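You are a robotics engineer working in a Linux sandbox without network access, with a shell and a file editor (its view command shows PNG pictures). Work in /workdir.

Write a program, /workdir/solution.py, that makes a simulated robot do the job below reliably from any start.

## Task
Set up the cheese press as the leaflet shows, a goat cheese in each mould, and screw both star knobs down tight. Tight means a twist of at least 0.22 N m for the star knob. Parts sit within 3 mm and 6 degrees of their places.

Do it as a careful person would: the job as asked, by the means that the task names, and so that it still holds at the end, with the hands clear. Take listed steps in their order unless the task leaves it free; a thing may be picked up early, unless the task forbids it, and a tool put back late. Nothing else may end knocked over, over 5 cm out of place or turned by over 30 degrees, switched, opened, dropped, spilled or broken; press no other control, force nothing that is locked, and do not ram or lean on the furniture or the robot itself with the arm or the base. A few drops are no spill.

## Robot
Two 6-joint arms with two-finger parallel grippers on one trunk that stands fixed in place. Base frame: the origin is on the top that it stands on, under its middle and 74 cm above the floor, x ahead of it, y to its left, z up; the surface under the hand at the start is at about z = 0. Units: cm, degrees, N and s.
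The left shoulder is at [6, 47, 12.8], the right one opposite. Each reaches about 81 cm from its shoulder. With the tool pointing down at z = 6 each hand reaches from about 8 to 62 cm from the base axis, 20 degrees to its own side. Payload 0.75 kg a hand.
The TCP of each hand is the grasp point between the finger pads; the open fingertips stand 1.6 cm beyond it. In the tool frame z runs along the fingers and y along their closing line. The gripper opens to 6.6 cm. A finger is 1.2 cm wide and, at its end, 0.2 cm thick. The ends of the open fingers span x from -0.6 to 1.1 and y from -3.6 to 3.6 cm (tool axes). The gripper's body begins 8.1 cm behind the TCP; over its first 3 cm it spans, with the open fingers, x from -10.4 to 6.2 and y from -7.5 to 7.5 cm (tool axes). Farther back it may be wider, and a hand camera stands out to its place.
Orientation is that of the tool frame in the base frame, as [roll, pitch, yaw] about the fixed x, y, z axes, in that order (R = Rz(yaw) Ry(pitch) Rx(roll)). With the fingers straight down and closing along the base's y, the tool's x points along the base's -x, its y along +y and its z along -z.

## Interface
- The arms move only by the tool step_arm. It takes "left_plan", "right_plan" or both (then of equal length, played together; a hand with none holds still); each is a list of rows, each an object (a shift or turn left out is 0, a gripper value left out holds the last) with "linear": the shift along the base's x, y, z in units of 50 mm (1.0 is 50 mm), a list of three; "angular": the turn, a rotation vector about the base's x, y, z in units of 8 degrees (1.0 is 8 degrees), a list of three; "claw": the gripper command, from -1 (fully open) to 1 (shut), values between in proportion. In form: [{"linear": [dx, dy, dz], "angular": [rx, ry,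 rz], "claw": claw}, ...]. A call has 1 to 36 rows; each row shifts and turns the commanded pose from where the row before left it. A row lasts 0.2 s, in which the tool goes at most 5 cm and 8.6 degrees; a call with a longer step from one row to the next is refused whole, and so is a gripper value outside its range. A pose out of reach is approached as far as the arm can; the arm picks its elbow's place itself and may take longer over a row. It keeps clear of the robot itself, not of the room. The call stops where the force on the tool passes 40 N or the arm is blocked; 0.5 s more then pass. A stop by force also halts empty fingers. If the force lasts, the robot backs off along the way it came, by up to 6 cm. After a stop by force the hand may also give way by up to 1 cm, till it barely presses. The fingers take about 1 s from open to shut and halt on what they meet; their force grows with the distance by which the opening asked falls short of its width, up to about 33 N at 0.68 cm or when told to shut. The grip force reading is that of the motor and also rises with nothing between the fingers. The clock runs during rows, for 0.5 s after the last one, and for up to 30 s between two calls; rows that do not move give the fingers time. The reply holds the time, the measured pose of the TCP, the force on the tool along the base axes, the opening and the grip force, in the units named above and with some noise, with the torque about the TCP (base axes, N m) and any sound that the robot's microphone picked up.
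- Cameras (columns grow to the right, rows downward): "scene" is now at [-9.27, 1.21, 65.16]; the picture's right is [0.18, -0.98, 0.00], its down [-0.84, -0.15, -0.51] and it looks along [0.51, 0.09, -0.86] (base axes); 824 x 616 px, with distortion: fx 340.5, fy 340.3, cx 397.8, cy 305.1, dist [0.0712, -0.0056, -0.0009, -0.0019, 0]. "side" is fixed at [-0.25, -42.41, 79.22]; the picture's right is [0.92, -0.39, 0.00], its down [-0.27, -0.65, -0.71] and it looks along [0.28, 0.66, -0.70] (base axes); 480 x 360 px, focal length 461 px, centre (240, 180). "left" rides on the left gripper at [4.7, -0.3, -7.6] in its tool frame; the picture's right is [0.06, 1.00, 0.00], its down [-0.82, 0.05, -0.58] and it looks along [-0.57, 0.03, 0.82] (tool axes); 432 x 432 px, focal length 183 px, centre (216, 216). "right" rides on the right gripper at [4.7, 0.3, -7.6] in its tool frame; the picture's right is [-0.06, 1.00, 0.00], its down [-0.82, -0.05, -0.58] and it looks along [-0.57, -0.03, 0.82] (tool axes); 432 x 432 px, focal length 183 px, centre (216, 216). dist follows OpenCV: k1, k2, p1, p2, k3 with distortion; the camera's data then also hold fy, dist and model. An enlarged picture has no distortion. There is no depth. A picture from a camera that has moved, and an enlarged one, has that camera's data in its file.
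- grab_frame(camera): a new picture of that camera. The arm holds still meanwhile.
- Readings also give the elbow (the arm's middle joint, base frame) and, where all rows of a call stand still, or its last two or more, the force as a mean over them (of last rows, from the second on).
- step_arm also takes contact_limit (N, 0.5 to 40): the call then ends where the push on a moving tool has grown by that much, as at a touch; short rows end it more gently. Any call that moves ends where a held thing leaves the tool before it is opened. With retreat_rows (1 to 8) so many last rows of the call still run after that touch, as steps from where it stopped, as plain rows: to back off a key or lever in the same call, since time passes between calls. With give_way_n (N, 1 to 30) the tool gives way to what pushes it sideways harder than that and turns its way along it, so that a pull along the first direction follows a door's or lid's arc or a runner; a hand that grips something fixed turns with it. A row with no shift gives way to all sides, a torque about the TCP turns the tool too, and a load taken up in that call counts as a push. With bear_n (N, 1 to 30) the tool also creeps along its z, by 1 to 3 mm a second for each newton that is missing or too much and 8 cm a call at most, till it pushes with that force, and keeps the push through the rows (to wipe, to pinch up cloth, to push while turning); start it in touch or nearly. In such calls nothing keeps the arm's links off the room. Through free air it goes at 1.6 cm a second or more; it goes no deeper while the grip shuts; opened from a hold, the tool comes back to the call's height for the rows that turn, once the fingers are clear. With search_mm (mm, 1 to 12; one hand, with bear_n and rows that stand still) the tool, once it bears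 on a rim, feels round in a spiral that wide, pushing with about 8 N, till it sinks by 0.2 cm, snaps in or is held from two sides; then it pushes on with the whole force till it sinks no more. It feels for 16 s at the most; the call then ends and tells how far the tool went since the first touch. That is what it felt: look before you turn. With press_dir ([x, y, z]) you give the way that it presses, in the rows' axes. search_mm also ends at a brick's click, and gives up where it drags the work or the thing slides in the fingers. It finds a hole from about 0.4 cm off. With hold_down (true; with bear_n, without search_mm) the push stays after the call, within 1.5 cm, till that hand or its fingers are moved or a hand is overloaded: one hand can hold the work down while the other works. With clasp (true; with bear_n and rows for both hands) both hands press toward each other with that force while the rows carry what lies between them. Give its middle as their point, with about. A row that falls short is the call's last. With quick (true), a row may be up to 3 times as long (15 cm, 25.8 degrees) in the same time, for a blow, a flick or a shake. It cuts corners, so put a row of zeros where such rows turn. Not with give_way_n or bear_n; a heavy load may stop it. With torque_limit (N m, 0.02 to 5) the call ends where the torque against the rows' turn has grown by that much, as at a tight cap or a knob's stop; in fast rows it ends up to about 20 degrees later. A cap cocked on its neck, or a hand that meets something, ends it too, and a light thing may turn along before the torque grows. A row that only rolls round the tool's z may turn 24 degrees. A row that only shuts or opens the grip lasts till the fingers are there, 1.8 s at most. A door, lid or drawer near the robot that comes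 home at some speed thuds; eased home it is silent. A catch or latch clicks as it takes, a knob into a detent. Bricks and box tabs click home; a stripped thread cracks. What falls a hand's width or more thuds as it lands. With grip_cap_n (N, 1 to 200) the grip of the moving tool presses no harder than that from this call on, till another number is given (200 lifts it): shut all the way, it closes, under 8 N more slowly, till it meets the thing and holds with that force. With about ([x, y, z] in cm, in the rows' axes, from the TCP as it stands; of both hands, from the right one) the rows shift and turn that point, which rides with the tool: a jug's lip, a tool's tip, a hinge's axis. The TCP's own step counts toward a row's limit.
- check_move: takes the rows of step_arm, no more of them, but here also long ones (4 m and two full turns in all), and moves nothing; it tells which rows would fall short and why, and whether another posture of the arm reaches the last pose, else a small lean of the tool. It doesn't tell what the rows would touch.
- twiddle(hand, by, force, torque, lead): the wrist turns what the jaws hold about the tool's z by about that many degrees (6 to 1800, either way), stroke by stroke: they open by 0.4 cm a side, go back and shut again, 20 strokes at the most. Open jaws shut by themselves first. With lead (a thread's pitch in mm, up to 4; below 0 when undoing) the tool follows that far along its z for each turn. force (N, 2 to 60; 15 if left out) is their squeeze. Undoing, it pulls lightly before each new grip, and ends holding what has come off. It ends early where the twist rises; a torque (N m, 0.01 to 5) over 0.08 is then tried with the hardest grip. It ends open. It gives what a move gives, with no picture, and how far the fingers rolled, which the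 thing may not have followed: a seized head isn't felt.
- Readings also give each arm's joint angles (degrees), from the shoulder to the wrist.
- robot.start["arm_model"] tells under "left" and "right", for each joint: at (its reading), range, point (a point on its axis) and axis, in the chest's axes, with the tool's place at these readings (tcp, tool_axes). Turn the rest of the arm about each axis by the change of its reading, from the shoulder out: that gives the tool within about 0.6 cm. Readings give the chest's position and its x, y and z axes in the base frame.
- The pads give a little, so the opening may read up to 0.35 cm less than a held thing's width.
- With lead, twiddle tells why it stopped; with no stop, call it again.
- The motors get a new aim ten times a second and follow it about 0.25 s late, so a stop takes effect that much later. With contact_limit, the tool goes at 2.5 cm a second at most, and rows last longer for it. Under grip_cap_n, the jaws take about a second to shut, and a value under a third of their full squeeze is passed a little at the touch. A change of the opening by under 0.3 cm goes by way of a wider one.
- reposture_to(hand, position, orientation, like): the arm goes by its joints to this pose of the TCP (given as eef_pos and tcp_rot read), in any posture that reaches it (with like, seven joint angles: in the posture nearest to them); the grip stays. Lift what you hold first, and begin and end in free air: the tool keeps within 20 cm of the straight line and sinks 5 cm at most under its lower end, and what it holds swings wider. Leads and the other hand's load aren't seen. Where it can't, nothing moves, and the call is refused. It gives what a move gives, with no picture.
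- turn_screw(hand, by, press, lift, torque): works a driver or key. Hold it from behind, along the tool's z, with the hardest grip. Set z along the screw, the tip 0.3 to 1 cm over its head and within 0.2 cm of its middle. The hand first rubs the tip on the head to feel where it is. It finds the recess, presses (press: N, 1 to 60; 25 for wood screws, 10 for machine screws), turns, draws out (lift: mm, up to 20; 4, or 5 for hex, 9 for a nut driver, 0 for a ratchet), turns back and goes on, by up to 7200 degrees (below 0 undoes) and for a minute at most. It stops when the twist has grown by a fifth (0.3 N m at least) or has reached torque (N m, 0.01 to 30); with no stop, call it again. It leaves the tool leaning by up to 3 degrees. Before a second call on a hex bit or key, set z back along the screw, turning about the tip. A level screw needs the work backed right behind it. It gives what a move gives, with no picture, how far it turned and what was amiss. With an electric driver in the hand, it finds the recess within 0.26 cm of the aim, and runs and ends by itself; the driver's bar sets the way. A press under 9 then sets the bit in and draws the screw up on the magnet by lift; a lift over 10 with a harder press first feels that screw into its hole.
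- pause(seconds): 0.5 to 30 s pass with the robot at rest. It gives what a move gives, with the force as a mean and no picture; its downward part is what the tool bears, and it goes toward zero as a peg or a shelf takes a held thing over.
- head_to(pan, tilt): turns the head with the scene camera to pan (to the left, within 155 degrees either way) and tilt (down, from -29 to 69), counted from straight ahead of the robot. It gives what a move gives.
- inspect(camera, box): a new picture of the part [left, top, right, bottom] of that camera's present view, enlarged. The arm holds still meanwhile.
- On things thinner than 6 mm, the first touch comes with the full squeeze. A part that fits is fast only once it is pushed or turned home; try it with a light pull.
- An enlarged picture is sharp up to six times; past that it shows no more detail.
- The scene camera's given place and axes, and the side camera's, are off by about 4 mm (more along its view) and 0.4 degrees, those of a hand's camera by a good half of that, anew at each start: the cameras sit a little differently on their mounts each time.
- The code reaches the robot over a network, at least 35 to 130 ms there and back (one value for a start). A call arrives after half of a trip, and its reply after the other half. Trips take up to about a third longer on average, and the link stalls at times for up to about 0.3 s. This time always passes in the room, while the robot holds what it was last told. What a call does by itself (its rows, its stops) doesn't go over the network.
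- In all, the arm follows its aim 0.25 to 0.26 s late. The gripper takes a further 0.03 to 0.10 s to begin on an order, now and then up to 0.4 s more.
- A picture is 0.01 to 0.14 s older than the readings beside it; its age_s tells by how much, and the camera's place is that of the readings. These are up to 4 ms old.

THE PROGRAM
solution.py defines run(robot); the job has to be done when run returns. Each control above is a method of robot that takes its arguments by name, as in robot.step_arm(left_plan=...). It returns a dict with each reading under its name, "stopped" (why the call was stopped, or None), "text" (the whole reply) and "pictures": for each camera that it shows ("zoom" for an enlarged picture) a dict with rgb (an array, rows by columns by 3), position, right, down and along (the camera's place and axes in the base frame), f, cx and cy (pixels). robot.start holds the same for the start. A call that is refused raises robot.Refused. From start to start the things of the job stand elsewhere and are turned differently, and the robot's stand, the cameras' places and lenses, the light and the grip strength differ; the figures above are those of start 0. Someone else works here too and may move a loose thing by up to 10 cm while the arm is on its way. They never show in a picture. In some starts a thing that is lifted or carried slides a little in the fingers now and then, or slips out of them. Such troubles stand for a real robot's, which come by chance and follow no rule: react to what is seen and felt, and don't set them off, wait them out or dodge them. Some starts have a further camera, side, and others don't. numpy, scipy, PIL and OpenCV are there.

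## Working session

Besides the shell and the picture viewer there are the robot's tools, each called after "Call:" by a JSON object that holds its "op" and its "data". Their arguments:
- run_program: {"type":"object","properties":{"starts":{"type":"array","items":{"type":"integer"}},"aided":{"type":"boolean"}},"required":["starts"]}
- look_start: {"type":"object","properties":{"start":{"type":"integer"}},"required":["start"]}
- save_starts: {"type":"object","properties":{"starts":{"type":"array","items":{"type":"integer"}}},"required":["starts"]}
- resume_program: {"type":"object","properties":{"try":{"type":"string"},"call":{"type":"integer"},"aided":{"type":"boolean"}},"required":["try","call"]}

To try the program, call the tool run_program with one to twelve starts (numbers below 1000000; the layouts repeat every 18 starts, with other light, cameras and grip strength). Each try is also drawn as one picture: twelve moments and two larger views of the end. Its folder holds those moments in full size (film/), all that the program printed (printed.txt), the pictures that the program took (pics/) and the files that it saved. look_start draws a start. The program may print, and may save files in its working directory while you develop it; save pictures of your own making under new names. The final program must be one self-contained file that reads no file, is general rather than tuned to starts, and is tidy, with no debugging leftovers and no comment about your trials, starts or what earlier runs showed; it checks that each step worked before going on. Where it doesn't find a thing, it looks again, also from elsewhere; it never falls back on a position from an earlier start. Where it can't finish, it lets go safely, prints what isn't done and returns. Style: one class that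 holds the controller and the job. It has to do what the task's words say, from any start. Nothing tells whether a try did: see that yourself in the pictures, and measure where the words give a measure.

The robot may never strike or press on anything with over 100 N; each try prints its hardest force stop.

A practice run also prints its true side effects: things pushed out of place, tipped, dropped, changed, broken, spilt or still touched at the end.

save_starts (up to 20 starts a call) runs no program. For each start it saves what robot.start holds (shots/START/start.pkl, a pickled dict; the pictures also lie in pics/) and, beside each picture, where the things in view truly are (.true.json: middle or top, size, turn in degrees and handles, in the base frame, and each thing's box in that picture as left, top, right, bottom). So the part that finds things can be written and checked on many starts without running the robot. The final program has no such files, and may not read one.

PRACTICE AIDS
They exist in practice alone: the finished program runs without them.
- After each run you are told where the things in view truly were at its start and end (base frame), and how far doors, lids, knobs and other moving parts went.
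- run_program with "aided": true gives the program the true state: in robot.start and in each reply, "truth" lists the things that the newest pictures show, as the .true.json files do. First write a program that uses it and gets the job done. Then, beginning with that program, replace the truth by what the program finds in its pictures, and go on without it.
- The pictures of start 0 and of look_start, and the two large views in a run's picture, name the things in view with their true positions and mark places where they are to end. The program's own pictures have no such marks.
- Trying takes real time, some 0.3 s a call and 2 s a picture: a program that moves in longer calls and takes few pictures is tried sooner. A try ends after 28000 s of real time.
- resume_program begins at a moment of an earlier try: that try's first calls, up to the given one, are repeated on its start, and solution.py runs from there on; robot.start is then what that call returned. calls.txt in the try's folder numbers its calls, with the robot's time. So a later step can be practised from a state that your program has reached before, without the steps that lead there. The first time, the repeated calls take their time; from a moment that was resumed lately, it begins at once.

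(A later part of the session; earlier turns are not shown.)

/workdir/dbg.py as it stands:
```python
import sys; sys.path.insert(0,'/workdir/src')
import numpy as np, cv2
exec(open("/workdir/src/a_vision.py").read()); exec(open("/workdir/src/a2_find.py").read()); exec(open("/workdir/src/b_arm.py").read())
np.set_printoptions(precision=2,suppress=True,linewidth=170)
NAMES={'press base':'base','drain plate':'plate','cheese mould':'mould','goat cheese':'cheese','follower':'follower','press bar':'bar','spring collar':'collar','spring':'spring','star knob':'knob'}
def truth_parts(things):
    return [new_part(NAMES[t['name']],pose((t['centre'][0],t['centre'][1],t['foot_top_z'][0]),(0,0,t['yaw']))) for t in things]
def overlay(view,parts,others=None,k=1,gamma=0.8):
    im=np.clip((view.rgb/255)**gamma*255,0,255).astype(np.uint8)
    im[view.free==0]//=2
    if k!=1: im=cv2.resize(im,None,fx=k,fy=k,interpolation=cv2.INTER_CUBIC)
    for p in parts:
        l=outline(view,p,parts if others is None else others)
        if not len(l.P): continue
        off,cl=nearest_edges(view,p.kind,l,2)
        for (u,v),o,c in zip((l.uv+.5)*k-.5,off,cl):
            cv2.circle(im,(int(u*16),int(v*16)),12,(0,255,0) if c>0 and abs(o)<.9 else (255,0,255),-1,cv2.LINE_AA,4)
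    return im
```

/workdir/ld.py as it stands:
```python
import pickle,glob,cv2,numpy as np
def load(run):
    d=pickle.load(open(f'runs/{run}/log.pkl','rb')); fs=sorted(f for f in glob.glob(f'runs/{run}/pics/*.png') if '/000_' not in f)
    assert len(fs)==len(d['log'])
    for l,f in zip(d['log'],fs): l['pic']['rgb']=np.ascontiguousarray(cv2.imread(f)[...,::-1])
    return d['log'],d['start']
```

View /workdir/pics/a.png

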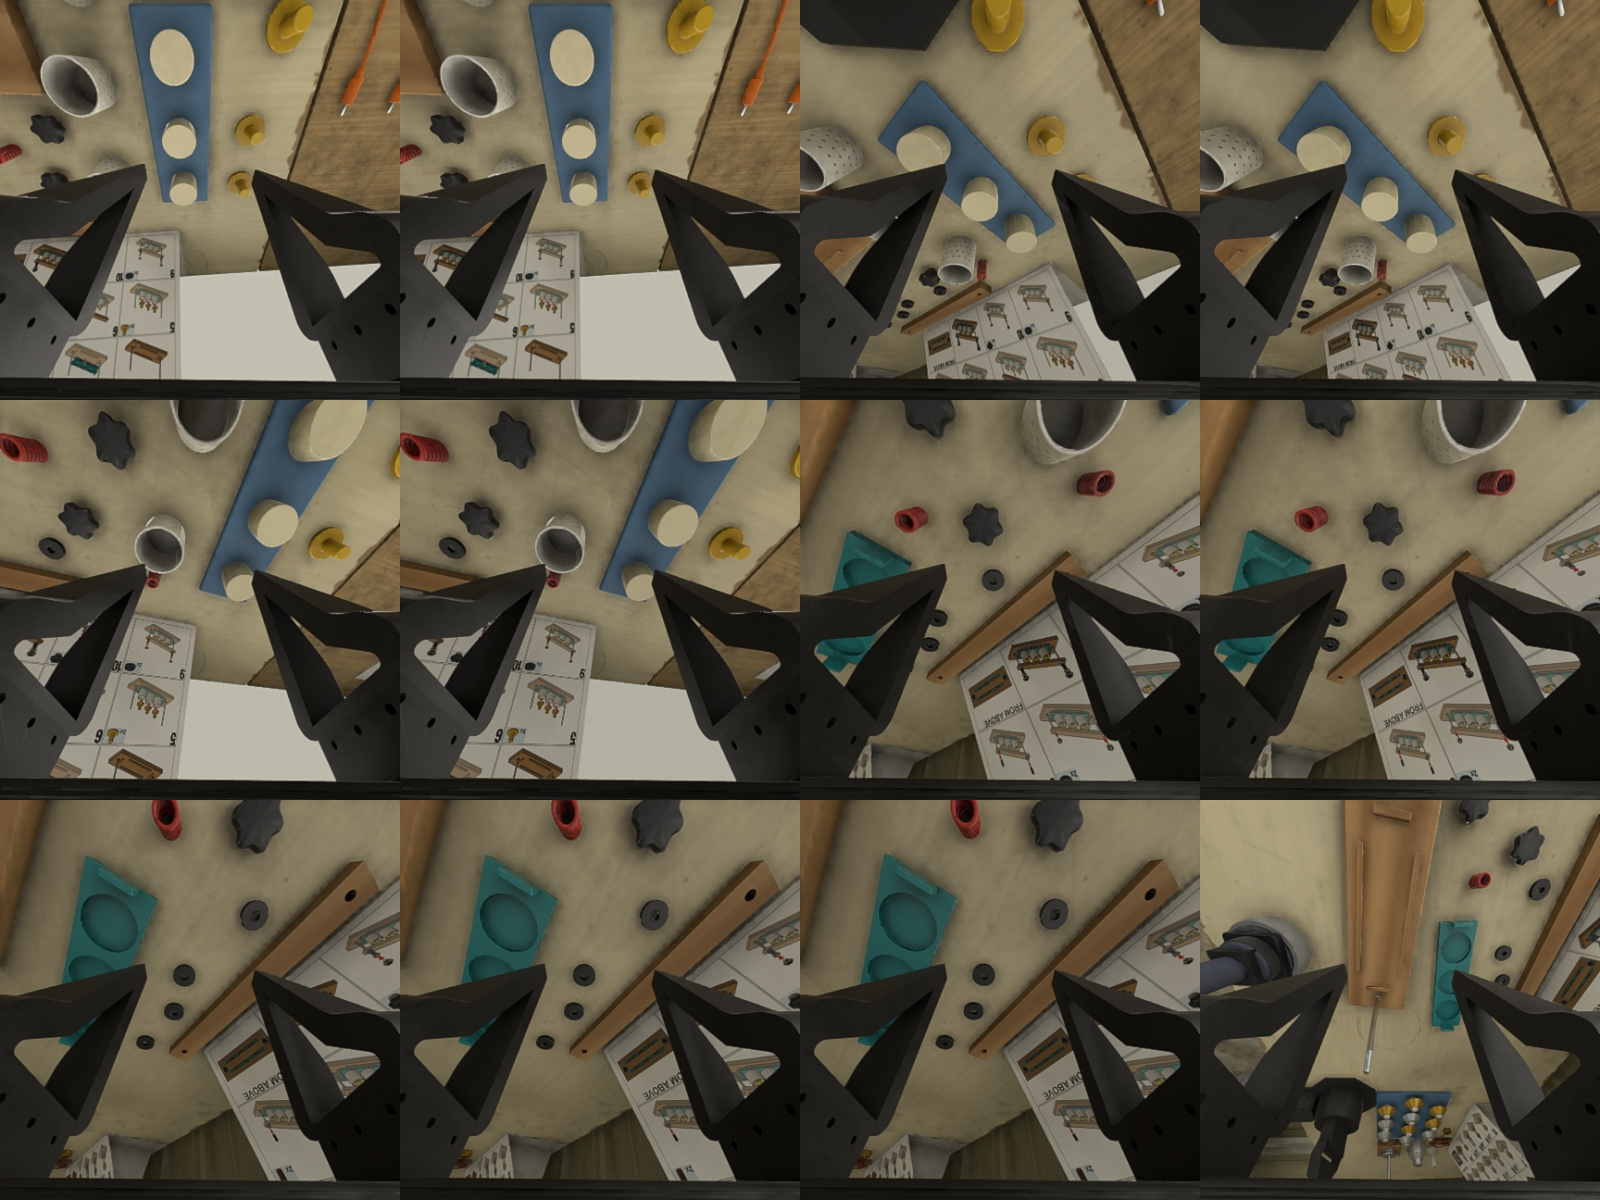

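```bash
cd /workdir && cat > t18.py <<'E'
from dbg import *
from ld import load
L,st=load('005_start13')
for l in L[28:32]+L[:4]:
    print(l['tag'],{k:(v if k!='rgb' else v.shape) for k,v in l['pic'].items()})
print(st['text'][:1500])
E
python3 t18.py; cat runs/005_start13/calls.txt | head -20; ls runs/005_start13; cat runs/005_start13/pics/000_left.json
```

```text
step {'position': array([16.68, 22.78, 33.72]), 'right': array([0.92, 0.4 , 0.01]), 'down': array([ 0.32, -0.74,  0.59]), 'along': array([ 0.24, -0.54, -0.8 ]), 'f': 183.0, 'cx': 216.0, 'cy': 216.0, 'age_s': 0.041, 'rgb': (432, 432, 3)}
step {'position': array([16.72, 22.72, 34.67]), 'right': array([0.92, 0.4 , 0.01]), 'down': array([ 0.32, -0.74,  0.6 ]), 'along': array([ 0.24, -0.55, -0.8 ]), 'f': 183.0, 'cx': 216.0, 'cy': 216.0, 'age_s': 0.041, 'rgb': (432, 432, 3)}
z {'position': array([16.72, 22.72, 34.67]), 'right': array([0.92, 0.4 , 0.01]), 'down': array([ 0.32, -0.74,  0.6 ]), 'along': array([ 0.24, -0.55, -0.8 ]), 'f': 459.6, 'cx': 216.0, 'cy': 391.8, 'age_s': 0.025, 'rgb': (432, 432, 3)}
a {'position': array([15.22, 18.45, 32.96]), 'right': array([-0.05,  1.  ,  0.01]), 'down': array([0.81, 0.04, 0.58]), 'along': array([ 0.58,  0.04, -0.81]), 'f': 183.0, 'cx': 216.0, 'cy': 216.0, 'age_s': 0.048, 'rgb': (432, 432, 3)}
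full {'position': array([-8.97,  1.5 , 65.54]), 'right': array([ 0.21, -0.98,  0.  ]), 'down': array([-0.81, -0.17, -0.56]), 'along': array([ 0.55,  0.12, -0.83]), 'f': 339.2, 'cx': 397.8, 'cy': 305.1, 'fy': 339.0, 'dist': array([ 0.07, -0.01, -0.  , -0.  ,  0.  ]), 'model': 'radial', 'age_s': 0.045, 'rgb': (616, 824, 3)}
wide {'position': array([-8.97,  1.5 , 65.54]), 'right': array([ 0.21, -0.98,  0.  ]), 'down': array([-0.81, -0.17, -0.56]), 'along': array([ 0.55,  0.12, -0.83]), 'f': 684.6, 'cx': 436.7, 'cy': 269.5, 'age_s': 0.015, 'rgb': (613, 824, 3)}
l {'position': array([-8.97,  1.5 , 65.54]), 'right': array([ 0.21, -0.98,  0.  ]), 'down': array([-0.81, -0.17, -0.56]), 'along': array([ 0.55,  0.12, -0.83]), 'f': 1020.8, 'cx': 687.2, 'cy': 308.0, 'age_s': 0.028, 'rgb': (613, 824, 3)}
r {'position': array([-8.97,  1.5 , 65.54]), 'right': array([ 0.21, -0.98,  0.  ]), 'down': array([-0.81, -0.17, -0.56]), 'along': array([ 0.55,  0.12, -0.83]), 'f': 1022.7, 'cx': 245.7, 'cy': 225.3, 'age_s': 0.042, 'rgb': (613, 824, 3)}
clock: 0.0
left_eef_pos: [31.19, 42.93, 25.27]
left_tcp_rot: [179.8, -0.6, 180.0]
left_contact_force: [-0.5, -0.4, -0.2]
left_torque: [0.06, 0.0, 0.02]
left_opening: 6.6
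left_finger_force: 0.1
left_joint angles: [9.3, -19.1, 0.0, 105.0, -0.1, 94.7, 9.2]
left_elbow: [1.9, 47.69, 43.09]
right_eef_pos: [39.54, -46.96, 20.33]
right_tcp_rot: [-179.9, -0.9, 180.0]
right_contact_force: [0.2, -0.6, -0.1]
right_torque: [0.01, 0.04, -0.01]
right_opening: 6.6
right_finger_force: 0.0
right_joint angles: [0.2, -3.8, 0.0, 99.2, -0.1, 85.5, 0.1]
right_elbow: [10.01, -47.0, 43.1]
chest position: [-0.0, 0.0, 12.82]
chest axes: [[1.0, 0.0, 0.0], [0.0, 1.0, 0.0], [0.0, 0.0, 1.0]]
head pan, tilt: [15.6, 57.0]
1 1.4 s step_arm
2 2.3 s step_arm
3 3.4 s head_to
4 3.5 s grab_frame
5 3.5 s inspect
6 3.6 s inspect
7 3.7 s inspect
8 5.3 s step_arm
9 5.3 s inspect
10 7.4 s pause
11 7.4 s inspect
12 9.2 s step_arm
13 9.2 s inspect
14 11.3 s pause
15 11.3 s inspect
16 13.5 s step_arm
17 13.5 s inspect
18 15.6 s pause
19 15.6 s inspect
20 18.0 s step_arm
calls.txt
film
film.png
log.pkl
pics
printed.txt
solution.py
{"position": [26.54, 42.67, 32.94], "right": [-0.0588, 0.9983, 0.0051], "down": [0.8225, 0.0456, 0.5669], "along": [0.5656, 0.0375, -0.8238], "f": 183.0, "cx": 216.0, "cy": 216.0, "age_s": 0.047}
```

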